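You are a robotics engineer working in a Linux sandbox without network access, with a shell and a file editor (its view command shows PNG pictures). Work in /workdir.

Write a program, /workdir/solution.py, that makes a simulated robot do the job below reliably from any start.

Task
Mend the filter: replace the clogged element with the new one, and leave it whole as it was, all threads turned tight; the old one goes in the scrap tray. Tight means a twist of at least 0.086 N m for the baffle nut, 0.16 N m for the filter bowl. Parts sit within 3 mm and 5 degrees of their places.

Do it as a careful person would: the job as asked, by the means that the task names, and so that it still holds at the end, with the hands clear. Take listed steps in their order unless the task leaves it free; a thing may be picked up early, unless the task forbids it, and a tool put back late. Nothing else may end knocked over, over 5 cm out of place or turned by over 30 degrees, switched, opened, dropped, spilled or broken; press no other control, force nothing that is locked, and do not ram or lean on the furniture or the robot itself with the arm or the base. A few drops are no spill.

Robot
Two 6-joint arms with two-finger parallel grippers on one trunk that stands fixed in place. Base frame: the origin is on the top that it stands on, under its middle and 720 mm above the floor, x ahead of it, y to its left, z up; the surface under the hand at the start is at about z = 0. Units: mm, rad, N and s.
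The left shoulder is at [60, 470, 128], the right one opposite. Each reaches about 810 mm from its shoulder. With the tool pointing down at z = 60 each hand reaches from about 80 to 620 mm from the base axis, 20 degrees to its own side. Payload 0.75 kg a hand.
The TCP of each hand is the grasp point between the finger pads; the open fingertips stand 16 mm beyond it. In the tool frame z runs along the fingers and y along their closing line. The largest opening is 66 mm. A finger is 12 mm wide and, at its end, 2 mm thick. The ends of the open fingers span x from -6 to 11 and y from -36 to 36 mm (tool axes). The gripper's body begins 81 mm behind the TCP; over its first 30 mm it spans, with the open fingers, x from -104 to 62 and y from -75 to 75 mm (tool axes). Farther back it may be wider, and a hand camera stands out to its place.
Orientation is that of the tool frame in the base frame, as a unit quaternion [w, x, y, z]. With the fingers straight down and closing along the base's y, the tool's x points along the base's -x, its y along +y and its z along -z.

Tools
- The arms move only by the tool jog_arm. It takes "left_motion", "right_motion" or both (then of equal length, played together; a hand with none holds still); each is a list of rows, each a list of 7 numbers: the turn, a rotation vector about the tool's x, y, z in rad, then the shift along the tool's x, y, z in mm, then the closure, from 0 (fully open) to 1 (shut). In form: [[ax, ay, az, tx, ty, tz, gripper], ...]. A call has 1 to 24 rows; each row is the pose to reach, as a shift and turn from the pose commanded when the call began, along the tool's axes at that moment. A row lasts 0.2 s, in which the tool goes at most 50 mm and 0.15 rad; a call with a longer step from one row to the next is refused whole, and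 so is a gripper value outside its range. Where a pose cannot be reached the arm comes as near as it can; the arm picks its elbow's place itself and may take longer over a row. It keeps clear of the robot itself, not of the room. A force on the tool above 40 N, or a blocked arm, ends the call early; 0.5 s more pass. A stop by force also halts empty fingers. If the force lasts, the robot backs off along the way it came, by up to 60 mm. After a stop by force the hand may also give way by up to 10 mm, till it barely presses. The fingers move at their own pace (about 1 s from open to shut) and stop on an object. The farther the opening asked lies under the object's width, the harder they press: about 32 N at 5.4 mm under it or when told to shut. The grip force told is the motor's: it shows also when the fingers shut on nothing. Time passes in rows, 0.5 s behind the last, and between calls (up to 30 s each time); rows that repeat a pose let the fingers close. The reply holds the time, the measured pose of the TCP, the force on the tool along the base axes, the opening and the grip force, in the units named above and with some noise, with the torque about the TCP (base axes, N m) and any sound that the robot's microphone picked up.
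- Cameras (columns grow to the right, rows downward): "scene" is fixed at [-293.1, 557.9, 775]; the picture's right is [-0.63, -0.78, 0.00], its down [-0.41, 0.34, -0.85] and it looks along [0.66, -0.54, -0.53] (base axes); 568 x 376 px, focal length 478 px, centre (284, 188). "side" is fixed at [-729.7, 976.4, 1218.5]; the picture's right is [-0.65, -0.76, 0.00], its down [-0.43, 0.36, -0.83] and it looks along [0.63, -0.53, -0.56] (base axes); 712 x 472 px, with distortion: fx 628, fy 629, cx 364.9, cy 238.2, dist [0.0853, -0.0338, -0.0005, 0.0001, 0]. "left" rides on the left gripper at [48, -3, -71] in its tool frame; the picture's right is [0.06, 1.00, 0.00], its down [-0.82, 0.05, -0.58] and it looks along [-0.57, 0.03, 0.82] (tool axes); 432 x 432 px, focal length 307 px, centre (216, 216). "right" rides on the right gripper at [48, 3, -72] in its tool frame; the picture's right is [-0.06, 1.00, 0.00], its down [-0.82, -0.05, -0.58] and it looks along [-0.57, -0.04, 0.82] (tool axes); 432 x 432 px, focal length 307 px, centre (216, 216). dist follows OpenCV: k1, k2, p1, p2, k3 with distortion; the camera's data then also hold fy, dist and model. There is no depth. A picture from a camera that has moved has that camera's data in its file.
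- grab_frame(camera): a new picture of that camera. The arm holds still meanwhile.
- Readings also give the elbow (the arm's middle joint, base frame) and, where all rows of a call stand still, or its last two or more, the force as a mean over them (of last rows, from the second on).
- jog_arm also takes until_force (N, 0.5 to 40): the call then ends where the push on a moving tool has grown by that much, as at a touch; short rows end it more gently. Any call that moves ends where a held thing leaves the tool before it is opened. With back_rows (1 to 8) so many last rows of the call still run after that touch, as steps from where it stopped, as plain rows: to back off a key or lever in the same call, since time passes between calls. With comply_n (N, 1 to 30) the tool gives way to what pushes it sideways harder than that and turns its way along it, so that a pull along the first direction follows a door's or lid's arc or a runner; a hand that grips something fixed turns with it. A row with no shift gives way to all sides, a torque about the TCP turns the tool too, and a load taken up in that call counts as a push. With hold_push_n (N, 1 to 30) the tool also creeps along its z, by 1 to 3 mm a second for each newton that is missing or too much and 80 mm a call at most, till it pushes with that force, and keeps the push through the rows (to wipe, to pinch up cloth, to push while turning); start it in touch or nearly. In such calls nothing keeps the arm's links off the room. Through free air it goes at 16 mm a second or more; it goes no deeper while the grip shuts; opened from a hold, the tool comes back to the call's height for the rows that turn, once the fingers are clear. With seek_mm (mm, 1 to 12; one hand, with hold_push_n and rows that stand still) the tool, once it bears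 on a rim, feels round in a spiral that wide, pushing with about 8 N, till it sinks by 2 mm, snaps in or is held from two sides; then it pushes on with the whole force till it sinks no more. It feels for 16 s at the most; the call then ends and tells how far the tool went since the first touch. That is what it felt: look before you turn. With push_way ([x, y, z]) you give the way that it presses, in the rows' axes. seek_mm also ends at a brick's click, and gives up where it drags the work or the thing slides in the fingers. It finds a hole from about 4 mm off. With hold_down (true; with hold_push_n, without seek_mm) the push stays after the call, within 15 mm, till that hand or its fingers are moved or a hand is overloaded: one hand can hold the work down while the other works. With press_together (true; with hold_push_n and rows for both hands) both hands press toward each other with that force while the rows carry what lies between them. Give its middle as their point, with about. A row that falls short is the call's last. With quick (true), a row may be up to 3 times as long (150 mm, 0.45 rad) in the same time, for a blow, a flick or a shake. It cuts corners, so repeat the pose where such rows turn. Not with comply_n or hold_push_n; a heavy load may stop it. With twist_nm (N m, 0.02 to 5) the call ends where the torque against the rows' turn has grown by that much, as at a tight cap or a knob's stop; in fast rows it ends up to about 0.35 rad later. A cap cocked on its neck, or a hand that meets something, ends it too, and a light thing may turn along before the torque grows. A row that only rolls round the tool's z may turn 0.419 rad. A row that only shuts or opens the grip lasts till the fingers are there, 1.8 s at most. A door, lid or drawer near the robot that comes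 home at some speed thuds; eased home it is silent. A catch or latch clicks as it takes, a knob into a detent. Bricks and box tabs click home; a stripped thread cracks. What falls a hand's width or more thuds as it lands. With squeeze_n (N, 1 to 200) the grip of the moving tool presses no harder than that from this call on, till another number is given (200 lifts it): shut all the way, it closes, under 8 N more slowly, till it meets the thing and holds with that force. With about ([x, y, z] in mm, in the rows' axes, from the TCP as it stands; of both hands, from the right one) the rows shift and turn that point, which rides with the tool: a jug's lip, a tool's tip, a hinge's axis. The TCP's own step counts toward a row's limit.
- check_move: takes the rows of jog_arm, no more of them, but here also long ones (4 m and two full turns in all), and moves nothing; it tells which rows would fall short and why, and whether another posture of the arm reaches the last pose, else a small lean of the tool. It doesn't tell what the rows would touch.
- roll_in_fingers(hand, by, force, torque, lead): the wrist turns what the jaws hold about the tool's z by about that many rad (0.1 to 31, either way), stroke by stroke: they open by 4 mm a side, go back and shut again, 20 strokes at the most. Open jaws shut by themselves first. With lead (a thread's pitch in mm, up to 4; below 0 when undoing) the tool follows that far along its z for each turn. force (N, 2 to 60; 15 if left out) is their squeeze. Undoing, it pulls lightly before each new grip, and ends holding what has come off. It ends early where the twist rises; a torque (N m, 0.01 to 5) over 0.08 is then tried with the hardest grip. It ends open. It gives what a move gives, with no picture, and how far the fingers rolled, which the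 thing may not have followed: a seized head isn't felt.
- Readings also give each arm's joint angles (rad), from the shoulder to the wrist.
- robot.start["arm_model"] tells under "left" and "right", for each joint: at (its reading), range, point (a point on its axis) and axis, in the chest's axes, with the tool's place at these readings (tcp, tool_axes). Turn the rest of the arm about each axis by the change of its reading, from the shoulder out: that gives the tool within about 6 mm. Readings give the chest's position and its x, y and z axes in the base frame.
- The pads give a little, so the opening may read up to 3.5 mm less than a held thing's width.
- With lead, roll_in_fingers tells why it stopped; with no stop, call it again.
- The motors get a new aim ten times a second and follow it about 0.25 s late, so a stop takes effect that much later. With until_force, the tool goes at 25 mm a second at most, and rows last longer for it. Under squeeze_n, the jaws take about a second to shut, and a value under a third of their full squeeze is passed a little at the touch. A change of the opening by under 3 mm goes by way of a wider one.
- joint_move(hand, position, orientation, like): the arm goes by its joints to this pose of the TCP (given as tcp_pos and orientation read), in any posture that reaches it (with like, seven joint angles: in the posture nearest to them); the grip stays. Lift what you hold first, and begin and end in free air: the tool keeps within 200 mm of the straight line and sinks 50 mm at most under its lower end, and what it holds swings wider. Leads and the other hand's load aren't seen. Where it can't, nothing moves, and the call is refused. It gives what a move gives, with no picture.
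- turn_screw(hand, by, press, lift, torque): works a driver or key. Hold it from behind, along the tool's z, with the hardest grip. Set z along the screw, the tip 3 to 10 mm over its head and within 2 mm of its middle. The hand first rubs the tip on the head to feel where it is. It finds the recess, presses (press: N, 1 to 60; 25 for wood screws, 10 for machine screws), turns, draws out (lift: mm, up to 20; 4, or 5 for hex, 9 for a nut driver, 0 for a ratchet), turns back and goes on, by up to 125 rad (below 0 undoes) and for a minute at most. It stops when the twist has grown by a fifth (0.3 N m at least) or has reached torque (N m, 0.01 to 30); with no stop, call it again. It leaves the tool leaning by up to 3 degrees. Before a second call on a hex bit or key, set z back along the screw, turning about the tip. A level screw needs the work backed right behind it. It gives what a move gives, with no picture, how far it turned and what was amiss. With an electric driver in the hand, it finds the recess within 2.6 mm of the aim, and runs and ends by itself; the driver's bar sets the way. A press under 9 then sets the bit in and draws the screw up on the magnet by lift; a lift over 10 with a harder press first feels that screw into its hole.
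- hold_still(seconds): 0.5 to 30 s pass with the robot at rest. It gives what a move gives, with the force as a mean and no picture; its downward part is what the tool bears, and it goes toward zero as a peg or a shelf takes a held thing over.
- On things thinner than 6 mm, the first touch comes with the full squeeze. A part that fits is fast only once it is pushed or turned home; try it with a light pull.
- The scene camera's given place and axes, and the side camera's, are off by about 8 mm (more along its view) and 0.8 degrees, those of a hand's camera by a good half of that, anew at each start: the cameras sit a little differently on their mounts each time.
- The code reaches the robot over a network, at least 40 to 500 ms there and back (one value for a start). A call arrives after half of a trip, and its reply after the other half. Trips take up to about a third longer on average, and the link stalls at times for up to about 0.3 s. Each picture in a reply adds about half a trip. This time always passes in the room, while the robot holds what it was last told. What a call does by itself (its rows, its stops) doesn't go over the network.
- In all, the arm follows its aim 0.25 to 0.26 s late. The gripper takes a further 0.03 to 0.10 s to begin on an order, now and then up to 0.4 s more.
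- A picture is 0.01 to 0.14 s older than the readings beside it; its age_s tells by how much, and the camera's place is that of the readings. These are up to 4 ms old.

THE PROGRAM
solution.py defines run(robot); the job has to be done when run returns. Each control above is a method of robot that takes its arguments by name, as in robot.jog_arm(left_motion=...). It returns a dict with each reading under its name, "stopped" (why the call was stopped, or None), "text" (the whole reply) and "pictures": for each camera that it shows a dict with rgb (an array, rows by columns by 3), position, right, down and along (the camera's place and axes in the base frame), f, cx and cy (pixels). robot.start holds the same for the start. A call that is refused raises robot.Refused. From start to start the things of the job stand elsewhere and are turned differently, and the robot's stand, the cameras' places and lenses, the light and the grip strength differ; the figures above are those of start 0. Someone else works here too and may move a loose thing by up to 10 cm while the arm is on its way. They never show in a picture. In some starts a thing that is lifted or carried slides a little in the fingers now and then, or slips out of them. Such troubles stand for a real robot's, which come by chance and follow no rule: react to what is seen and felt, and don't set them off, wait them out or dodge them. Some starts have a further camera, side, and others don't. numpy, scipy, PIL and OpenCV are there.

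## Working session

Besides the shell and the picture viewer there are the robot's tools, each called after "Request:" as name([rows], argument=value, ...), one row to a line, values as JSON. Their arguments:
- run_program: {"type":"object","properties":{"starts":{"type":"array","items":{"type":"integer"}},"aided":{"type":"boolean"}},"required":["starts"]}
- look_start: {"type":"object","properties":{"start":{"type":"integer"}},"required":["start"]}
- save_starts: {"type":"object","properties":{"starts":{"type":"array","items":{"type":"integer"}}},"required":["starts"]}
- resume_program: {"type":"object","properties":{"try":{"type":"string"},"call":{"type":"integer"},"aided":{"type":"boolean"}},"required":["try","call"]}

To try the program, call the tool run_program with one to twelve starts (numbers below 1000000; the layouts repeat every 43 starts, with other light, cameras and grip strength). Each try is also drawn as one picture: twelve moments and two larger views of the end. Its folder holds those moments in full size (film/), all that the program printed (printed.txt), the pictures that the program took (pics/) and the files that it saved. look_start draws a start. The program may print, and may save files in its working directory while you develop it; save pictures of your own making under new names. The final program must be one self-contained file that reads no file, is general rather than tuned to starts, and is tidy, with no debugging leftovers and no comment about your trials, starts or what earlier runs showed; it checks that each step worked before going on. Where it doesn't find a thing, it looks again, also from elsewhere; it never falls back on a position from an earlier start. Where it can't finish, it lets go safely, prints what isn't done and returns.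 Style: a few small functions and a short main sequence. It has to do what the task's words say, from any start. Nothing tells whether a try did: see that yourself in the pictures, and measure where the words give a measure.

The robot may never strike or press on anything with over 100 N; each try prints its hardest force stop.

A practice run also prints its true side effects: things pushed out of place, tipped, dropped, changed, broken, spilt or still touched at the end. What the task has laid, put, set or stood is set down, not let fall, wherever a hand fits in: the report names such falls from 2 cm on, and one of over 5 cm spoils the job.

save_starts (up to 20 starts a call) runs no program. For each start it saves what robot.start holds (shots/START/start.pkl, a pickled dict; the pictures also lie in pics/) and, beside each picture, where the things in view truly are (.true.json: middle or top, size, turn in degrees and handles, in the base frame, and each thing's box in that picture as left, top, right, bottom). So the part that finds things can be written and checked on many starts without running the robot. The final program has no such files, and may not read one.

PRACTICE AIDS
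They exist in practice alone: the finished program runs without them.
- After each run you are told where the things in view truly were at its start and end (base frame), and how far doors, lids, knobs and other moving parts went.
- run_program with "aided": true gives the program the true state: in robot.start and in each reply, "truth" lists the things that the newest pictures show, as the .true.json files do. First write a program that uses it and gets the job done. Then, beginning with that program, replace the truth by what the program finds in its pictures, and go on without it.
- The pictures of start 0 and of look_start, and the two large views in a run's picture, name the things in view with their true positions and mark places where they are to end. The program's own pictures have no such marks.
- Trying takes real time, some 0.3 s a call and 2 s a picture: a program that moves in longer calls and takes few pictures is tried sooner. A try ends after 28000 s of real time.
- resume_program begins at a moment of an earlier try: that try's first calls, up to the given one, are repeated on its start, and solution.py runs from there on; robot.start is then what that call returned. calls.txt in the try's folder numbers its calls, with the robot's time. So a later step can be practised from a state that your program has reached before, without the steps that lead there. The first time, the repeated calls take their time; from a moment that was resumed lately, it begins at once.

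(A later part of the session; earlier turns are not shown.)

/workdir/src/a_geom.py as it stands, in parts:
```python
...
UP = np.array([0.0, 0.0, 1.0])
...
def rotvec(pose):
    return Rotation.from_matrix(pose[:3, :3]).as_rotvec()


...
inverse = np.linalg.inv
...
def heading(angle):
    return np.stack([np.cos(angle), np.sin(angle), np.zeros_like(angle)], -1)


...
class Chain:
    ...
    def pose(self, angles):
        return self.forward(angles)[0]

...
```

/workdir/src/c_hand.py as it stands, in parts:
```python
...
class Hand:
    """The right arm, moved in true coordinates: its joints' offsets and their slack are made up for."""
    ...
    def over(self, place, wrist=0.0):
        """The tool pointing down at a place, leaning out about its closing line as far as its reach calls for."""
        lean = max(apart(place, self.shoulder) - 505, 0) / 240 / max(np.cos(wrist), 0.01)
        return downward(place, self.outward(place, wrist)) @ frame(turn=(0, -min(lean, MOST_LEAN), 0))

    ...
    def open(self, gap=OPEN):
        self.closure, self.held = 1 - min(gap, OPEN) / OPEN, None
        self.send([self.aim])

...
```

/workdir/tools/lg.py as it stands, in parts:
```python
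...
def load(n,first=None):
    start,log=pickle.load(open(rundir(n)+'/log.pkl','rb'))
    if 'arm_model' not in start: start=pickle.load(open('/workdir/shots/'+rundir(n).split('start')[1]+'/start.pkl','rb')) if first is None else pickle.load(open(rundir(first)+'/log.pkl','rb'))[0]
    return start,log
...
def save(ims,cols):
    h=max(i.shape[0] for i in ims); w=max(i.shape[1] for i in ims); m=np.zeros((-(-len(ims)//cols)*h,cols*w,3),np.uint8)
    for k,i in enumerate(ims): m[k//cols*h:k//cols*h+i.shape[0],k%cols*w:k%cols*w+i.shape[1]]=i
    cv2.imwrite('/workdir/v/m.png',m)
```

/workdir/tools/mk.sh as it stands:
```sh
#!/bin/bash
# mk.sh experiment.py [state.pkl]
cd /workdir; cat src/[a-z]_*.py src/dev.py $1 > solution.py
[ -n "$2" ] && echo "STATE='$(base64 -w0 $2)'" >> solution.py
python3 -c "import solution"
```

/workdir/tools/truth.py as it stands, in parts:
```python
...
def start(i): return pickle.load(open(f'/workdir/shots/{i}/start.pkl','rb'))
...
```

```bash
cd /workdir && python3 -c "
import pickle,glob,os,numpy as np
np.set_printoptions(precision=2,suppress=True,linewidth=200)
for r in sorted(glob.glob('runs/02[4-7]*')):
    try: st,log=pickle.load(open(r+'/log.pkl','rb'))
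    except Exception as e: print(r,e); continue
    print(r, st['left_tcp_pos'], st['right_tcp_pos'], list(st['pictures']), [o[3].get('left_tcp_pos') for o in log if 'left_tcp_pos' in o[3]][-1])
"; ls runs/027_start44; cat runs/027_start44/printed.txt | grep -v '^ *$' | head -20
```

```text
runs/024_start28 [300.7, 469.7, 325.9] [332.7, -362.9, 317.6] ['scene', 'right', 'left', 'side'] [300.8, 469.3, 325.6]
runs/024_start29 [299.7, 470.8, 326.4] [281.9, -309.0, 347.9] ['scene', 'right', 'left', 'side'] [299.5, 470.4, 326.3]
runs/024_start30 [300.2, 469.9, 325.8] [300.4, -342.5, 325.4] ['scene', 'right', 'left', 'side'] [300.3, 470.1, 325.9]
runs/024_start31 [396.8, 470.7, 281.5] [379.0, -385.9, 286.6] ['scene', 'right', 'left', 'side'] [397.6, 471.2, 281.4]
runs/024_start32 [396.9, 469.7, 281.8] [373.1, -456.5, 286.7] ['scene', 'right', 'left', 'side'] [396.8, 469.7, 281.9]
runs/024_start33 [300.4, 470.9, 326.1] [300.4, -470.2, 326.6] ['scene', 'right', 'left', 'side'] [300.2, 470.7, 326.0]
runs/024_start34 [300.2, 470.1, 325.9] [286.4, -305.5, 329.1] ['scene', 'right', 'left', 'side'] [299.9, 469.8, 325.9]
runs/024_start35 [300.7, 470.4, 326.5] [300.1, -469.7, 326.2] ['scene', 'right', 'left', 'side'] [300.7, 470.1, 326.5]
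runs/024_start36 [397.1, 470.0, 282.7] [380.4, -435.2, 287.0] ['scene', 'right', 'left', 'side'] [397.3, 469.8, 282.7]
runs/024_start37 [396.4, 470.4, 282.7] [372.2, -336.9, 286.9] ['scene', 'right', 'left', 'side'] [396.3, 469.9, 282.4]
runs/024_start38 [397.1, 470.5, 302.4] [272.0, -367.0, 307.4] ['scene', 'right', 'left', 'side'] [397.3, 470.4, 302.1]
runs/024_start39 [300.5, 470.0, 325.8] [278.8, -312.2, 360.5] ['scene', 'right', 'left', 'side'] [300.3, 469.6, 325.8]
runs/025_start30 [300.2, 469.9, 325.8] [300.4, -342.5, 325.4] ['scene', 'right', 'left', 'side'] [300.4, 470.1, 325.9]
runs/025_start36 [397.1, 470.0, 282.7] [380.4, -435.2, 287.0] ['scene', 'right', 'left', 'side'] [397.3, 469.8, 282.7]
runs/026_start39 [300.5, 470.0, 325.8] [278.8, -312.2, 360.5] ['scene', 'right', 'left', 'side'] [300.3, 469.6, 325.8]
runs/027_start41 [300.5, 470.3, 325.7] [300.7, -470.4, 325.9] ['scene', 'right', 'left', 'side'] [300.5, 470.7, 325.7]
runs/027_start42 [300.4, 470.0, 326.1] [322.7, -464.6, 349.5] ['scene', 'right', 'left', 'side'] [299.9, 469.1, 325.7]
runs/027_start44 [281.2, 69.6, 285.0] [272.5, -225.2, 310.4] ['scene', 'right', 'left', 'side'] [273.0, 70.7, 291.4]
runs/027_start45 [287.2, 44.2, 284.7] [287.4, -208.0, 317.1] ['scene', 'right', 'left', 'side'] [280.1, 46.9, 295.9]
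calls.txt
film
film.png
fits.pkl
log.pkl
pics
printed.txt
solution.py
fingers 1.0
calib 7 [ 0.11  0.42  0.17 -8.2  -0.37  1.63] [ 53.38   4.76 -77.13] [302.48 -85.86  -0.07] -2.49 [1.74 1.18 0.49 1.23 1.14 0.7 ] 0.49
[43] STOP [305.5 -72.8 253.6] tilt [8.5 9.9] roll 0.123 gap 66.1 F [4.6 4.7 4.6] T [-0.11  0.32 -0.07] lead [ 0.  0.  0.  0.  0. -9.] stopped in row 6 (right hand): the force on the tool passed its limit at 40 N (the readings are from after the stop) (hand on the  81.4
      EXTRA 81.4 ['stops so far: 1, the hardest at 40 N', 'stopped in row 6 (right hand): the force on the tool passed its limit at 40 N (the readings are from after the stop) (hand on the other arm); the commanded pose is now the measured one']
Stopped: stopped in row 6 (right hand): the force on the tool passed its limit at 40 N (the readings are from after the stop) (hand on the other arm); the commanded pose is now the measured one. Not done: a, b, c, d.
      EXTRA 82.6 ['stops so far: 1, the hardest at 40 N']
      EXTRA 85.0 ['stops so far: 1, the hardest at 40 N']
[]
```

Request:
save_starts(starts=[44,45,65,66,67,68,69,70,71,72,73,74,75,76,77,78,79,80,87,88])

```text
shots/44: start.pkl, pics/000_scene.true.json, pics/000_right.true.json, pics/000_left.true.json, pics/000_side.true.json
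shots/45: start.pkl, pics/000_scene.true.json, pics/000_right.true.json, pics/000_left.true.json, pics/000_side.true.json
shots/65: start.pkl, pics/000_scene.true.json, pics/000_right.true.json, pics/000_left.true.json, pics/000_side.true.json
shots/66: start.pkl, pics/000_scene.true.json, pics/000_right.true.json, pics/000_left.true.json, pics/000_side.true.json
shots/67: start.pkl, pics/000_scene.true.json, pics/000_right.true.json, pics/000_left.true.json, pics/000_side.true.json
shots/68: start.pkl, pics/000_scene.true.json, pics/000_right.true.json, pics/000_left.true.json, pics/000_side.true.json
shots/69: start.pkl, pics/000_scene.true.json, pics/000_right.true.json, pics/000_left.true.json, pics/000_side.true.json
shots/70: start.pkl, pics/000_scene.true.json, pics/000_right.true.json, pics/000_left.true.json, pics/000_side.true.json
shots/71: start.pkl, pics/000_scene.true.json, pics/000_right.true.json, pics/000_left.true.json, pics/000_side.true.json
shots/72: start.pkl, pics/000_scene.true.json, pics/000_right.true.json, pics/000_left.true.json, pics/000_side.true.json
shots/73: start.pkl, pics/000_scene.true.json, pics/000_right.true.json, pics/000_left.true.json, pics/000_side.true.json
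shots/74: start.pkl, pics/000_scene.true.json, pics/000_right.true.json, pics/000_left.true.json, pics/000_side.true.json
shots/75: start.pkl, pics/000_scene.true.json, pics/000_right.true.json, pics/000_left.true.json, pics/000_side.true.json
shots/76: start.pkl, pics/000_scene.true.json, pics/000_right.true.json, pics/000_left.true.json, pics/000_side.true.json
shots/77: start.pkl, pics/000_scene.true.json, pics/000_right.true.json, pics/000_left.true.json, pics/000_side.true.json
shots/78: start.pkl, pics/000_scene.true.json, pics/000_right.true.json, pics/000_left.true.json, pics/000_side.true.json
shots/79: start.pkl, pics/000_scene.true.json, pics/000_right.true.json, pics/000_left.true.json, pics/000_side.true.json
shots/80: start.pkl, pics/000_scene.true.json, pics/000_right.true.json, pics/000_left.true.json, pics/000_side.true.json
shots/87: start.pkl, pics/000_scene.true.json, pics/000_right.true.json, pics/000_left.true.json, pics/000_side.true.json
shots/88: start.pkl, pics/000_scene.true.json, pics/000_right.true.json, pics/000_left.true.json, pics/000_side.true.json
```

```bash
cd /workdir && cat > tools/starts.py <<'E'
import pickle,glob,os,json,sys,numpy as np
np.set_printoptions(precision=2,suppress=True,linewidth=200)
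lo=int(sys.argv[1])
for s in sorted(int(os.path.basename(p)) for p in glob.glob('shots/*')):
    if s<lo: continue
    d=pickle.load(open(f'shots/{s}/start.pkl','rb'))
    T={}
    for f in glob.glob(f'shots/{s}/pics/*.true.json'):
        j=json.load(open(f)); j=j if isinstance(j,list) else j.get('things',j)
        for t in j: T[t['name']]=t
    g=lambda n: np.round((T[n].get('centre') or T[n].get('top'))[:2]) if n in T else None
    print(s, s%43, 'L',np.round(d['left_tcp_pos']), 'R',np.round(d['right_tcp_pos']), len(d['pictures']), 'bowl',g('filter bowl'),'new',g('element'),'tray',g('scrap tray'), [n for n in T if n not in ('filter bowl','element','scrap tray','baffle nut','clogged element')][:9])
E
python3 tools/starts.py 0
```

```text
0 0 L [397. 471. 282.] R [ 334. -404.  286.] 4 bowl [283. -70.] new [ 348. -191.] tray [ 328. -340.] ['finished rotor', 'steel hub', 'moulded carrier', 'leaflet', 'aluminium sleeve', 'yellow tray']
1 1 L [397. 470. 280.] R [ 329. -258.  286.] 4 bowl [283. -70.] new [317.  52.] tray [ 364. -209.] ['finished rotor', 'steel hub', 'moulded carrier', 'leaflet', 'aluminium sleeve', 'yellow tray']
2 2 L [396. 471. 282.] R [ 361. -314.  287.] 4 bowl [283. -70.] new [297.  61.] tray [ 274. -204.] ['finished rotor', 'steel hub', 'moulded carrier', 'leaflet', 'aluminium sleeve', 'yellow tray']
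3 3 L [300. 471. 327.] R [ 316. -275.  317.] 4 bowl [283. -70.] new [198.  29.] tray [ 280. -283.] ['finished rotor', 'aluminium sleeve', 'steel hub', 'moulded carrier', 'yellow tray', 'leaflet']
4 4 L [300. 470. 327.] R [ 300. -470.  326.] 4 bowl [233. -20.] new [153. -99.] tray [ 278. -290.] ['finished rotor', 'aluminium sleeve', 'moulded carrier', 'steel hub', 'leaflet', 'yellow tray']
5 5 L [301. 471. 326.] R [ 300. -470.  326.] 4 bowl [233. -20.] new [ 320. -147.] tray [ 158. -169.] ['finished rotor', 'aluminium sleeve', 'moulded carrier', 'steel hub', 'leaflet', 'yellow tray']
6 6 L [301. 471. 326.] R [ 300. -470.  327.] 4 bowl [233. -20.] new [ 161. -214.] tray [ 278. -290.] ['finished rotor', 'aluminium sleeve', 'moulded carrier', 'steel hub', 'leaflet', 'yellow tray']
7 7 L [301. 471. 326.] R [ 300. -470.  326.] 4 bowl [233. -70.] new [131. -90.] tray [ 274. -218.] ['finished rotor', 'steel hub', 'aluminium sleeve', 'moulded carrier', 'leaflet', 'yellow tray']
8 8 L [300. 470. 326.] R [ 358. -450.  325.] 4 bowl [283. -20.] new [ 243. -160.] tray [ 328. -290.] ['finished rotor', 'aluminium sleeve', 'moulded carrier', 'steel hub', 'yellow tray', 'leaflet']
9 9 L [396. 470. 283.] R [ 359. -352.  286.] 4 bowl [283. -70.] new [ 356. -187.] tray [ 185. -234.] ['finished rotor', 'steel hub', 'moulded carrier', 'leaflet', 'aluminium sleeve', 'yellow tray']
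10 10 L [301. 470. 326.] R [ 300. -470.  327.] 4 bowl [233. -70.] new [ 123. -147.] tray [ 296. -238.] ['finished rotor', 'steel hub', 'aluminium sleeve', 'moulded carrier', 'leaflet', 'yellow tray']
11 11 L [301. 470. 326.] R [ 327. -483.  354.] 4 bowl [283. -70.] new [ 376. -181.] tray [ 328. -340.] ['finished rotor', 'aluminium sleeve', 'steel hub', 'moulded carrier', 'yellow tray', 'leaflet']
12 12 L [396. 470. 280.] R [ 331. -256.  286.] 4 bowl [283. -70.] new [384. -60.] tray [ 330. -219.] ['finished rotor', 'steel hub', 'moulded carrier', 'leaflet', 'aluminium sleeve', 'yellow tray']
13 13 L [397. 470. 282.] R [ 299. -292.  287.] 4 bowl [283. -70.] new [208.  43.] tray [ 328. -340.] ['finished rotor', 'steel hub', 'moulded carrier', 'leaflet', 'aluminium sleeve', 'yellow tray']
14 14 L [300. 470. 326.] R [ 314. -277.  339.] 4 bowl [283. -70.] new [163. -70.] tray [ 377. -204.] ['finished rotor', 'aluminium sleeve', 'steel hub', 'moulded carrier', 'yellow tray', 'leaflet']
15 15 L [300. 470. 326.] R [ 268. -322.  363.] 4 bowl [ 283. -120.] new [350. -28.] tray [ 243. -282.] ['finished rotor', 'steel hub', 'yellow tray', 'aluminium sleeve', 'moulded carrier', 'leaflet']
16 16 L [300. 470. 326.] R [ 300. -470.  326.] 4 bowl [ 233. -120.] new [143. -84.] tray [ 144. -239.] ['finished rotor', 'steel hub', 'yellow tray', 'leaflet', 'aluminium sleeve', 'moulded carrier']
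17 17 L [397. 470. 282.] R [ 342. -363.  287.] 4 bowl [283. -70.] new [ 172. -107.] tray [ 328. -340.] ['finished rotor', 'steel hub', 'moulded carrier', 'leaflet', 'aluminium sleeve', 'yellow tray']
18 18 L [300. 470. 326.] R [ 300. -470.  326.] 4 bowl [233. -70.] new [351. -79.] tray [ 314. -231.] ['finished rotor', 'steel hub', 'aluminium sleeve', 'moulded carrier', 'leaflet', 'yellow tray']
19 19 L [301. 470. 326.] R [ 300. -470.  326.] 4 bowl [233. -70.] new [ 132. -213.] tray [ 278. -340.] ['finished rotor', 'steel hub', 'aluminium sleeve', 'moulded carrier', 'leaflet', 'yellow tray']
20 20 L [300. 470. 326.] R [ 296. -296.  338.] 4 bowl [283. -70.] new [393. -80.] tray [ 328. -340.] ['finished rotor', 'aluminium sleeve', 'steel hub', 'moulded carrier', 'yellow tray', 'leaflet']
21 21 L [300. 470. 326.] R [ 300. -470.  326.] 4 bowl [233. -20.] new [337.  10.] tray [ 278. -290.] ['finished rotor', 'aluminium sleeve', 'moulded carrier', 'steel hub', 'leaflet', 'yellow tray']
22 22 L [300. 470. 326.] R [ 295. -298.  350.] 4 bowl [283. -70.] new [177. -50.] tray [ 328. -340.] ['finished rotor', 'aluminium sleeve', 'steel hub', 'moulded carrier', 'yellow tray', 'leaflet']
23 23 L [300. 470. 326.] R [ 300. -470.  326.] 4 bowl [233. -20.] new [101. -17.] tray [ 278. -290.] ['finished rotor', 'aluminium sleeve', 'moulded carrier', 'steel hub', 'leaflet', 'yellow tray']
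24 24 L [300. 470. 326.] R [ 300. -470.  326.] 4 bowl [233. -20.] new [320. -56.] tray [ 278. -290.] ['finished rotor', 'aluminium sleeve', 'moulded carrier', 'steel hub', 'leaflet', 'yellow tray']
25 25 L [300. 470. 327.] R [ 300. -470.  326.] 4 bowl [233. -20.] new [ 280. -150.] tray [ 278. -290.] ['finished rotor', 'aluminium sleeve', 'moulded carrier', 'steel hub', 'leaflet', 'yellow tray']
26 26 L [300. 470. 326.] R [ 285. -307.  316.] 4 bowl [283. -70.] new [ 122. -193.] tray [ 328. -340.] ['finished rotor', 'aluminium sleeve', 'steel hub', 'moulded carrier', 'yellow tray', 'leaflet']
27 27 L [300. 470. 326.] R [ 300. -470.  326.] 4 bowl [233. -70.] new [315.  17.] tray [ 301. -252.] ['finished rotor', 'steel hub', 'aluminium sleeve', 'moulded carrier', 'leaflet', 'yellow tray']
28 28 L [301. 470. 326.] R [ 333. -363.  318.] 4 bowl [283. -70.] new [284.  42.] tray [ 328. -340.] ['finished rotor', 'aluminium sleeve', 'steel hub', 'moulded carrier', 'yellow tray', 'leaflet']
29 29 L [300. 471. 326.] R [ 282. -309.  348.] 4 bowl [283. -70.] new [388. -59.] tray [ 222. -224.] ['finished rotor', 'aluminium sleeve', 'steel hub', 'moulded carrier', 'yellow tray', 'leaflet']
30 30 L [300. 470. 326.] R [ 300. -342.  325.] 4 bowl [ 283. -120.] new [216. -34.] tray [ 359. -293.] ['finished rotor', 'steel hub', 'yellow tray', 'aluminium sleeve', 'moulded carrier', 'leaflet']
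31 31 L [397. 471. 282.] R [ 379. -386.  287.] 4 bowl [283. -70.] new [ 368. -126.] tray [ 328. -340.] ['finished rotor', 'steel hub', 'moulded carrier', 'leaflet', 'aluminium sleeve', 'yellow tray']
32 32 L [397. 470. 282.] R [ 373. -456.  287.] 4 bowl [283. -70.] new [ 195. -149.] tray [ 328. -340.] ['finished rotor', 'steel hub', 'moulded carrier', 'leaflet', 'aluminium sleeve', 'yellow tray']
33 33 L [300. 471. 326.] R [ 300. -470.  327.] 4 bowl [233. -70.] new [ 139. -130.] tray [ 278. -340.] ['finished rotor', 'steel hub', 'aluminium sleeve', 'moulded carrier', 'leaflet', 'yellow tray']
34 34 L [300. 470. 326.] R [ 286. -306.  329.] 4 bowl [283. -70.] new [ 219. -228.] tray [ 328. -340.] ['finished rotor', 'aluminium sleeve', 'steel hub', 'moulded carrier', 'yellow tray', 'leaflet']
35 35 L [301. 470. 326.] R [ 300. -470.  326.] 4 bowl [233. -70.] new [ 272. -177.] tray [ 278. -340.] ['finished rotor', 'steel hub', 'aluminium sleeve', 'moulded carrier', 'leaflet', 'yellow tray']
36 36 L [397. 470. 283.] R [ 380. -435.  287.] 4 bowl [283. -70.] new [174. -32.] tray [ 328. -340.] ['finished rotor', 'steel hub', 'moulded carrier', 'leaflet', 'aluminium sleeve', 'yellow tray']
37 37 L [396. 470. 283.] R [ 372. -337.  287.] 4 bowl [283. -70.] new [262.  32.] tray [ 328. -340.] ['finished rotor', 'steel hub', 'moulded carrier', 'leaflet', 'aluminium sleeve', 'yellow tray']
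38 38 L [397. 470. 302.] R [ 272. -367.  307.] 4 bowl [283. -20.] new [ 224. -197.] tray [ 328. -290.] ['finished rotor', 'moulded carrier', 'steel hub', 'aluminium sleeve', 'leaflet', 'yellow tray']
39 39 L [300. 470. 326.] R [ 279. -312.  360.] 4 bowl [283. -70.] new [ 173. -175.] tray [ 328. -340.] ['finished rotor', 'aluminium sleeve', 'steel hub', 'moulded carrier', 'yellow tray', 'leaflet']
40 40 L [300. 470. 326.] R [ 322. -369.  316.] 4 bowl [283. -70.] new [ 446. -100.] tray [ 190. -239.] ['finished rotor', 'aluminium sleeve', 'steel hub', 'moulded carrier', 'yellow tray', 'leaflet']
41 41 L [300. 470. 326.] R [ 301. -470.  326.] 4 bowl [233. -20.] new [ 232. -153.] tray [ 278. -290.] ['finished rotor', 'aluminium sleeve', 'moulded carrier', 'steel hub', 'leaflet', 'yellow tray']
42 42 L [300. 470. 326.] R [ 323. -465.  350.] 4 bowl [ 283. -120.] new [  97. -177.] tray [ 347. -311.] ['finished rotor', 'steel hub', 'yellow tray', 'aluminium sleeve', 'moulded carrier', 'leaflet']
43 0 L [300. 470. 326.] R [ 362. -470.  319.] 4 bowl [283. -70.] new [ 348. -191.] tray [ 328. -340.] ['finished rotor', 'aluminium sleeve', 'steel hub', 'moulded carrier', 'leaflet', 'yellow tray']
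44 1 L [281.  70. 285.] R [ 272. -225.  310.] 4 bowl [283. -70.] new [317.  53.] tray [ 364. -209.] ['aluminium sleeve', 'leaflet', 'moulded carrier']
45 2 L [287.  44. 285.] R [ 287. -208.  317.] 4 bowl [283. -70.] new [297.  61.] tray [ 274. -204.] ['leaflet', 'aluminium sleeve', 'moulded carrier']
46 3 L [300. 471. 328.] R [ 280. -218.  330.] 4 bowl [283. -70.] new [198.  29.] tray [ 280. -283.] ['finished rotor', 'aluminium sleeve', 'steel hub', 'moulded carrier', 'yellow tray', 'leaflet']
47 4 L [301. 470. 327.] R [ 300. -470.  326.] 4 bowl [233. -20.] new [153. -99.] tray [ 278. -290.] ['finished rotor', 'aluminium sleeve', 'moulded carrier', 'steel hub', 'leaflet', 'yellow tray']
48 5 L [300. 471. 326.] R [ 300. -470.  326.] 4 bowl [233. -20.] new [ 320. -147.] tray [ 158. -169.] ['finished rotor', 'aluminium sleeve', 'moulded carrier', 'steel hub', 'leaflet', 'yellow tray']
49 6 L [301. 471. 326.] R [ 300. -470.  326.] 4 bowl [233. -20.] new [ 161. -214.] tray [ 278. -290.] ['finished rotor', 'aluminium sleeve', 'moulded carrier', 'steel hub', 'leaflet', 'yellow tray']
50 7 L [300. 471. 326.] R [ 300. -470.  326.] 4 bowl [233. -70.] new [131. -90.] tray [ 274. -218.] ['finished rotor', 'steel hub', 'aluminium sleeve', 'moulded carrier', 'leaflet', 'yellow tray']
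51 8 L [300. 470. 326.] R [ 314. -352.  315.] 4 bowl [283. -20.] new [ 242. -160.] tray [ 328. -290.] ['finished rotor', 'aluminium sleeve', 'moulded carrier', 'steel hub', 'yellow tray', 'leaflet']
52 9 L [397. 470. 283.] R [ 319. -325.  286.] 4 bowl [283. -70.] new [ 356. -187.] tray [ 185. -234.] ['finished rotor', 'steel hub', 'moulded carrier', 'leaflet', 'aluminium sleeve', 'yellow tray']
53 10 L [301. 470. 326.] R [ 300. -470.  327.] 4 bowl [233. -70.] new [ 123. -147.] tray [ 296. -238.] ['finished rotor', 'steel hub', 'aluminium sleeve', 'moulded carrier', 'leaflet', 'yellow tray']
54 11 L [301. 470. 326.] R [ 254. -333.  371.] 4 bowl [283. -70.] new [ 376. -181.] tray [ 328. -340.] ['finished rotor', 'aluminium sleeve', 'steel hub', 'moulded carrier', 'yellow tray', 'leaflet']
55 12 L [300. 470. 327.] R [ 283. -214.  331.] 4 bowl [283. -70.] new [384. -60.] tray [ 330. -219.] ['finished rotor', 'aluminium sleeve', 'steel hub', 'moulded carrier', 'yellow tray', 'leaflet']
56 13 L [397. 470. 305.] R [ 341. -331.  309.] 4 bowl [283. -70.] new [208.  43.] tray [ 328. -340.] ['finished rotor', 'steel hub', 'leaflet', 'moulded carrier', 'aluminium sleeve', 'yellow tray']
57 14 L [397. 470. 282.] R [ 387. -427.  286.] 4 bowl [283. -70.] new [163. -70.] tray [ 377. -204.] ['finished rotor', 'steel hub', 'moulded carrier', 'leaflet', 'aluminium sleeve', 'yellow tray']
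58 15 L [300. 470. 326.] R [ 281. -310.  349.] 4 bowl [ 283. -120.] new [350. -28.] tray [ 243. -282.] ['finished rotor', 'steel hub', 'yellow tray', 'aluminium sleeve', 'moulded carrier', 'leaflet']
59 16 L [300. 470. 326.] R [ 300. -470.  326.] 4 bowl [ 233. -120.] new [143. -84.] tray [ 144. -239.] ['finished rotor', 'steel hub', 'yellow tray', 'leaflet', 'aluminium sleeve', 'moulded carrier']
60 17 L [397. 470. 283.] R [ 334. -458.  287.] 4 bowl [283. -70.] new [ 172. -107.] tray [ 328. -340.] ['finished rotor', 'steel hub', 'moulded carrier', 'leaflet', 'aluminium sleeve', 'yellow tray']
61 18 L [301. 470. 326.] R [ 300. -470.  326.] 4 bowl [233. -70.] new [351. -79.] tray [ 314. -231.] ['finished rotor', 'steel hub', 'aluminium sleeve', 'moulded carrier', 'leaflet', 'yellow tray']
62 19 L [301. 470. 326.] R [ 300. -470.  326.] 4 bowl [233. -70.] new [ 132. -213.] tray [ 278. -340.] ['finished rotor', 'steel hub', 'aluminium sleeve', 'moulded carrier', 'leaflet', 'yellow tray']
63 20 L [397. 470. 282.] R [ 364. -328.  286.] 4 bowl [283. -70.] new [393. -80.] tray [ 328. -340.] ['finished rotor', 'steel hub', 'moulded carrier', 'leaflet', 'aluminium sleeve', 'yellow tray']
64 21 L [301. 470. 326.] R [ 300. -470.  326.] 4 bowl [233. -20.] new [337.  10.] tray [ 278. -290.] ['finished rotor', 'aluminium sleeve', 'moulded carrier', 'steel hub', 'leaflet', 'yellow tray']
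65 22 L [300. 470. 326.] R [ 306. -434.  334.] 4 bowl [283. -70.] new [177. -50.] tray [ 328. -340.] ['finished rotor', 'aluminium sleeve', 'steel hub', 'moulded carrier', 'yellow tray', 'leaflet']
66 23 L [300. 470. 326.] R [ 300. -470.  326.] 4 bowl [233. -20.] new [101. -17.] tray [ 278. -290.] ['finished rotor', 'aluminium sleeve', 'moulded carrier', 'steel hub', 'leaflet', 'yellow tray']
67 24 L [288.  42. 284.] R [ 397. -470.  279.] 4 bowl [233. -20.] new [320. -56.] tray [ 278. -290.] ['leaflet', 'aluminium sleeve', 'moulded carrier']
68 25 L [301. 470. 326.] R [ 300. -470.  326.] 4 bowl [233. -20.] new [ 280. -150.] tray [ 278. -290.] ['finished rotor', 'aluminium sleeve', 'moulded carrier', 'steel hub', 'leaflet', 'yellow tray']
69 26 L [301. 470. 326.] R [ 260. -361.  359.] 4 bowl [283. -70.] new [ 122. -193.] tray [ 328. -340.] ['finished rotor', 'aluminium sleeve', 'steel hub', 'moulded carrier', 'yellow tray', 'leaflet']
70 27 L [300. 470. 326.] R [ 300. -470.  326.] 4 bowl [233. -70.] new [315.  17.] tray [ 301. -252.] ['finished rotor', 'steel hub', 'aluminium sleeve', 'moulded carrier', 'leaflet', 'yellow tray']
71 28 L [300. 470. 326.] R [ 280. -217.  321.] 4 bowl [283. -70.] new [284.  42.] tray [ 328. -340.] ['finished rotor', 'aluminium sleeve', 'steel hub', 'moulded carrier', 'yellow tray', 'leaflet']
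72 29 L [396. 471. 282.] R [ 328. -354.  287.] 4 bowl [283. -70.] new [388. -59.] tray [ 222. -224.] ['finished rotor', 'steel hub', 'moulded carrier', 'leaflet', 'aluminium sleeve', 'yellow tray']
73 30 L [300. 470. 326.] R [ 299. -293.  313.] 4 bowl [ 283. -120.] new [216. -34.] tray [ 359. -293.] ['finished rotor', 'steel hub', 'yellow tray', 'aluminium sleeve', 'moulded carrier', 'leaflet']
74 31 L [397. 471. 282.] R [ 377. -439.  287.] 4 bowl [283. -70.] new [ 368. -126.] tray [ 328. -340.] ['finished rotor', 'steel hub', 'moulded carrier', 'leaflet', 'aluminium sleeve', 'yellow tray']
75 32 L [397. 470. 282.] R [ 267. -392.  287.] 4 bowl [283. -70.] new [ 195. -149.] tray [ 328. -340.] ['finished rotor', 'steel hub', 'moulded carrier', 'leaflet', 'aluminium sleeve', 'yellow tray']
76 33 L [300. 471. 326.] R [ 300. -470.  326.] 4 bowl [233. -70.] new [ 139. -130.] tray [ 278. -340.] ['finished rotor', 'steel hub', 'aluminium sleeve', 'moulded carrier', 'leaflet', 'yellow tray']
77 34 L [300. 470. 326.] R [ 271. -385.  319.] 4 bowl [283. -70.] new [ 219. -228.] tray [ 328. -340.] ['finished rotor', 'aluminium sleeve', 'steel hub', 'moulded carrier', 'yellow tray', 'leaflet']
78 35 L [301. 470. 326.] R [ 300. -470.  326.] 4 bowl [233. -70.] new [ 272. -177.] tray [ 278. -340.] ['finished rotor', 'steel hub', 'aluminium sleeve', 'moulded carrier', 'leaflet', 'yellow tray']
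79 36 L [397. 470. 283.] R [ 367. -347.  287.] 4 bowl [283. -70.] new [174. -32.] tray [ 328. -340.] ['finished rotor', 'steel hub', 'moulded carrier', 'leaflet', 'aluminium sleeve', 'yellow tray']
80 37 L [397. 470. 283.] R [ 366. -349.  287.] 4 bowl [283. -70.] new [262.  32.] tray [ 328. -340.] ['finished rotor', 'steel hub', 'moulded carrier', 'leaflet', 'aluminium sleeve', 'yellow tray']
87 1 L [284.  56. 284.] R [ 327. -261.  286.] 4 bowl [283. -70.] new [317.  53.] tray [ 364. -209.] ['leaflet', 'aluminium sleeve', 'moulded carrier']
88 2 L [396. 471. 281.] R [ 284. -212.  286.] 4 bowl [283. -70.] new [297.  61.] tray [ 274. -204.] ['finished rotor', 'steel hub', 'moulded carrier', 'leaflet', 'aluminium sleeve', 'yellow tray']
```

```bash
cd /workdir && python3 -c "
from PIL import Image
a=[Image.open(f'shots/{s}/pics/000_{c}.png').convert('RGB').resize((568,376)) for s in (44,67) for c in ('scene','side')]
m=Image.new('RGB',(1136,752))
for i,x in enumerate(a): m.paste(x,(568*(i%2),376*(i//2)))
m.save('v/m.png')"
```

```text
(no output)
```

View /workdir/v/m.png

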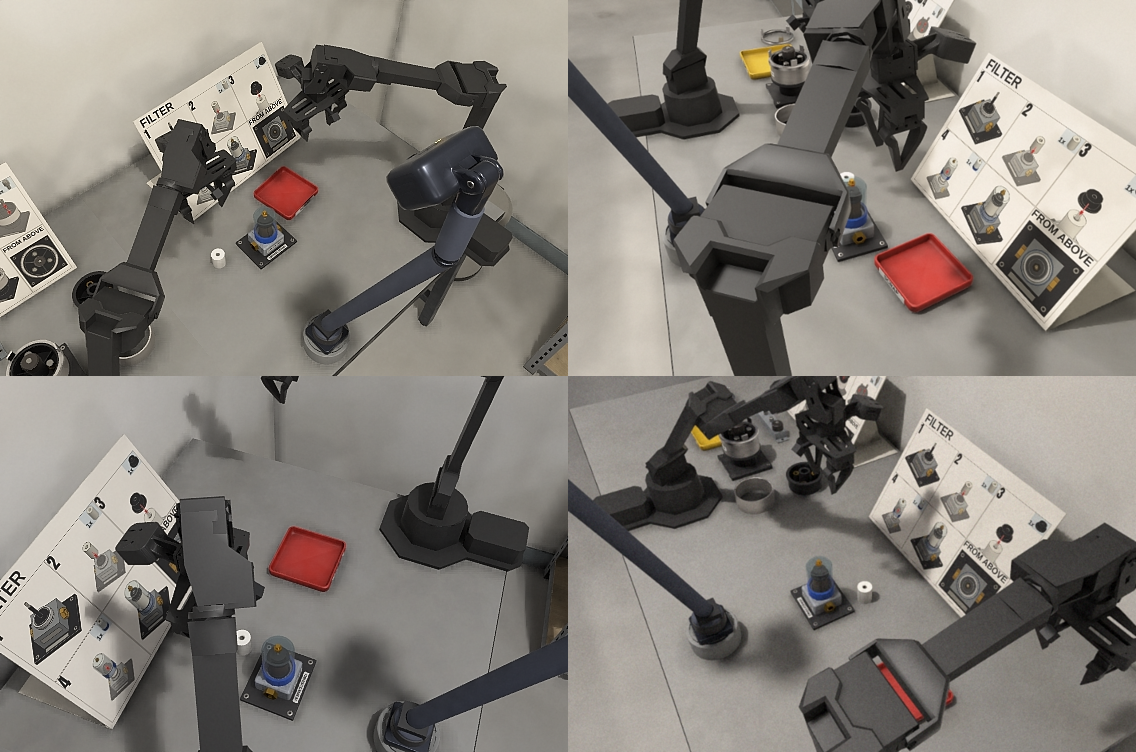

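```bash
cd /workdir && for s in 41 42; do echo == $s; grep -v '^ *$' runs/027_start$s/printed.txt | grep -v 'stops so far' | cut -c1-260 | grep -nE -B3 -A1 'out of reach' | head -30; done; cat tools/lg.py tools/moves.py
```

```text
== 41
36-spot [ 325. -475.    0.] [ 80.  25.  37.  35. 210. 354. 321. 323. 261. 237.  25. 187.]
37-wrist -2.15 [ 4. 14.]
38-      fit 108 filter bowl 0.64 [ 165.64 -315.44   26.55] [-56.29 -10.41] -0.04
39:      EXTRA 193.2 ["right hand out of reach, approached as far as the arm can: row 7 (row 7: the arm would meet the robot's body; short by 5.0 mm and 0.0 rad)"]
40:      EXTRA 195.2 ["right hand out of reach, approached as far as the arm can: row 7 (row 7: the arm would meet the robot's body; short by 10.0 mm and 0.0 rad)"]
41:      EXTRA 197.2 ["right hand out of reach, approached as far as the arm can: row 7 (row 7: the arm would meet the robot's body; short by 10.0 mm and 0.0 rad)"]
42:      EXTRA 199.2 ["right hand out of reach, approached as far as the arm can: row 7 (row 7: the arm would meet the robot's body; short by 5.0 mm and 0.0 rad)"]
43:      EXTRA 201.4 ["right hand out of reach, approached as far as the arm can: row 8 (row 8: the arm would meet the robot's body; short by 10.0 mm and 0.017 rad)"]
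44:      EXTRA 204.2 ["right hand out of reach, approached as far as the arm can: row 11 (row 11: the arm would meet the robot's body; short by 5.0 mm and 0.0 rad)"]
45:      EXTRA 207.0 ["right hand out of reach, approached as far as the arm can: row 11 (row 11: the arm would meet the robot's body; short by 4.0 mm and 0.0 rad)"]
46:      EXTRA 212.8 ["right hand out of reach, approached as far as the arm can: row 11 (row 11: the arm would meet the robot's body; short by 3.0 mm and 0.0 rad)"]
47:      EXTRA 215.8 ["right hand out of reach, approached as far as the arm can: row 12 (row 12: the arm would meet the robot's body; short by 3.0 mm and 0.0 rad)"]
48:      EXTRA 222.0 ["right hand out of reach, approached as far as the arm can: row 12 (row 12: the arm would meet the robot's body; short by 3.0 mm and 0.0 rad)"]
49-[121] picked [-65.8 -56.4  71.1] tilt [-3.9 -9.5] roll -2.12 gap 0.0 F [0.1 2.2 8.9] T [-0.29  0.08 -0.05] lead [  -4.  401.  252.   18. -698.  -28.]  223.6
== 42
35-spot [ 290. -495.    0.] [ 34.   5.   3.   1. 244. 352. 319. 227. 165. 141.  21. 217.]
36-wrist -2.16 [ 3. 14.]
37-      fit 110 filter bowl 0.56 [ 211.41 -328.45   30.73] [-57.02   3.91] -0.07
38:      EXTRA 195.8 ["right hand out of reach, approached as far as the arm can: row 11 (row 11: the arm would meet the robot's body; short by 9.0 mm and 0.0 rad)"]
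39:      EXTRA 196.9 ["right hand out of reach, approached as far as the arm can: row 3 (row 3: the arm would meet the robot's body; short by 4.0 mm and 0.017 rad)"]
40:      EXTRA 198.1 ["right hand out of reach, approached as far as the arm can: row 3 (row 3: the arm would meet the robot's body; short by 4.0 mm and 0.0 rad)"]
41:      EXTRA 199.3 ["right hand out of reach, approached as far as the arm can: row 3 (row 3: the arm would meet the robot's body; short by 4.0 mm and 0.0 rad)"]
42:      EXTRA 200.4 ["right hand out of reach, approached as far as the arm can: row 3 (row 3: the arm would meet the robot's body; short by 5.0 mm and 0.0 rad)"]
43:      EXTRA 201.6 ["right hand out of reach, approached as far as the arm can: row 3 (row 3: the arm would meet the robot's body; short by 4.0 mm and 0.0 rad)"]
44:      EXTRA 202.8 ["right hand out of reach, approached as far as the arm can: row 3 (row 3: the arm would meet the robot's body; short by 4.0 mm and 0.0 rad)"]
45:      EXTRA 203.9 ["right hand out of reach, approached as far as the arm can: row 3 (row 3: the arm would meet the robot's body; short by 3.0 mm and 0.0 rad)"]
46:      EXTRA 205.1 ["right hand out of reach, approached as far as the arm can: row 3 (row 3: the arm would meet the robot's body; short by 4.0 mm and 0.0 rad)"]
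47:      EXTRA 206.2 ["right hand out of reach, approached as far as the arm can: row 3 (row 3: the arm would meet the robot's body; short by 4.0 mm and 0.0 rad)"]
48:      EXTRA 207.4 ["right hand out of reach, approached as far as the arm can: row 3 (row 3: the arm would meet the robot's body; short by 3.0 mm and 0.0 rad)"]
49:      EXTRA 208.6 ["right hand out of reach, approached as far as the arm can: row 3 (row 3: the arm would meet the robot's body; short by 4.0 mm and 0.0 rad)"]
50-[123] picked [-45.9   1.6   6. ] tilt [-0.1 -0.2] roll -2.155 gap 52.2 F [-2.2 -1.2 -0.3] T [ 0.18 -0.16  0.  ] lead [  28.  170.   87.   13. -185.  -16.]  210.2
import sys,glob,pickle,types,numpy as np,cv2
np.set_printoptions(suppress=True,linewidth=200,precision=2)
src=''.join(open(f).read() for f in sorted(glob.glob('/workdir/src/[a-z]_*.py')))
open('/tmp/core.py','w').write(src); sys.path.insert(0,'/tmp')
from core import *
import core
def rundir(n): return glob.glob(f'/workdir/runs/{n:03d}_*')[0] if isinstance(n,int) else f'/workdir/runs/{n[0]:03d}_start{n[1]}'
def load(n,first=None):
    start,log=pickle.load(open(rundir(n)+'/log.pkl','rb'))
    if 'arm_model' not in start: start=pickle.load(open('/workdir/shots/'+rundir(n).split('start')[1]+'/start.pkl','rb')) if first is None else pickle.load(open(rundir(first)+'/log.pkl','rb'))[0]
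    return start,log
def hand_at(start,st):
    h=Hand(types.SimpleNamespace(start=start)); h.__dict__.update(st); return h
def views(n,first=None):
    start,log=load(n,first)
    return [(k,HandView(o['pictures']['right'],hand_at(start,st)),o.get('truth')) for k,name,a,o,st in log if name=='grab_frame' and a['camera']=='right']
def draw(v,pts,box=None,sc=2,gamma=.7,col=None):
    im=cv2.resize((255*(v.rgb.clip(0,255)/255)**gamma).astype(np.uint8),None,fx=sc,fy=sc,interpolation=cv2.INTER_CUBIC)
    for P,c in zip(pts,col or [(255,0,0),(0,255,0),(0,255,255),(255,255,0)]):
        for q in v.pixels(P): cv2.circle(im,tuple(((q+.5)*sc).astype(int).tolist()),1,c,-1)
    if box: im=im[int(box[1]*sc):int(box[3]*sc),int(box[0]*sc):int(box[2]*sc)]
    return im[...,::-1].copy()
def save(ims,cols):
    h=max(i.shape[0] for i in ims); w=max(i.shape[1] for i in ims); m=np.zeros((-(-len(ims)//cols)*h,cols*w,3),np.uint8)
    for k,i in enumerate(ims): m[k//cols*h:k//cols*h+i.shape[0],k%cols*w:k%cols*w+i.shape[1]]=i
    cv2.imwrite('/workdir/v/m.png',m)
import sys; sys.path.insert(0,'/workdir/tools')
from lg import *
for d in sorted(glob.glob(f'/workdir/runs/{int(sys.argv[1]):03d}_*')):
    start,log=pickle.load(open(d+'/log.pkl','rb')); last={}; pg=66
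    for k,name,a,o,st in log:
        for t in o.get('truth') or []:
            if 'centre' not in t or t['centre'][1]>300: continue
            c=np.array(t['centre']); n=t['name']
            tcp=o.get('right_tcp_pos') or tcp
            if n in last and norm(c-last[n])>2.5 and (n in('leaflet','scrap tray') or (norm((last[n]-ptcp))>60 and norm(c-tcp)>60)): print(d[-11:],k,n,last[n],'->',c,'tilt',t['tilt'],'tcp',ptcp,tcp)
            last[n]=c
        ptcp=tcp
```

```bash
cd /workdir && cat > tools/exp.py <<'E'
def main(robot):
    hand = Hand(robot)
    start = inverse(hand.chain.pose(hand.aim))
    wr = np.r_[0, -1.4, np.linspace(-2.85, 2.85, 20)]
    for bearing in (0.9, 0.0):
      for z in (25, 60, 160):
        for reach in (130, 160, 180, 200, 220, 240):
            place = hand.shoulder + reach * heading(bearing) + z * UP
            moves = [start @ hand.over(place, w) for w in wr]
            o = robot.check_move(right_motion=[[*map(float, np.r_[rotvec(m), m[:3, 3]]), 0.0] for m in moves])
            print(bearing, z, reach, {k: v for k, v in o.items() if k not in ('pictures',)})
E
tools/mk.sh tools/exp.py
```

```text
(no output)
```

Request:
run_program(starts=[41], aided=true)

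```text
start 41: the program ran to its end; ended at 3 s after 36 calls; force stops 0; side effects: none; picture: runs/030_start41/film.png
truly, at the start (base frame, mm): element middle [232.0, -153.0, 20.0], turned -124.0 degrees; baffle nut middle [233.0, -20.0, 102.0], turned -90.0 degrees; filter bowl middle [233.0, -20.0, 89.0], turned -90.0 degrees; clogged element middle [233.0, -20.0, 74.0], turned -90.0 degrees; scrap tray top [278.0, -290.0, 4.0], turned -90.0 degrees; finished rotor middle [268.0, 540.0, 95.0], turned -90.0 degrees; aluminium sleeve middle [233.0, 370.0, 21.0], turned -90.0 degrees; moulded carrier middle [378.0, 370.0, 24.0], turned -90.0 degrees; steel hub middle [408.0, 621.0, 28.0], turned -90.0 degrees; scrap tray middle [278.0, -290.0, 10.0], turned -90.0 degrees; leaflet middle [582.0, 580.0, 133.0], turned -90.0 degrees; yellow tray middle [258.0, 730.0, 10.0], turned -90.0 degrees
truly, at the end (base frame, mm): element middle [232.0, -153.0, 20.0], turned -124.0 degrees; baffle nut middle [233.0, -20.0, 102.0], turned -90.0 degrees; filter bowl middle [233.0, -20.0, 89.0], turned -90.0 degrees; clogged element middle [233.0, -20.0, 74.0], turned -90.0 degrees; scrap tray top [278.0, -290.0, 4.0], turned -90.0 degrees; finished rotor middle [268.0, 540.0, 95.0], turned -90.0 degrees; aluminium sleeve middle [233.0, 370.0, 21.0], turned -90.0 degrees; moulded carrier middle [378.0, 370.0, 24.0], turned -90.0 degrees; steel hub middle [408.0, 621.0, 28.0], turned -90.0 degrees; scrap tray middle [278.0, -290.0, 10.0], turned -90.0 degrees; leaflet middle [582.0, 580.0, 133.0], turned -90.0 degrees; yellow tray middle [258.0, 730.0, 10.0], turned -90.0 degrees
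```

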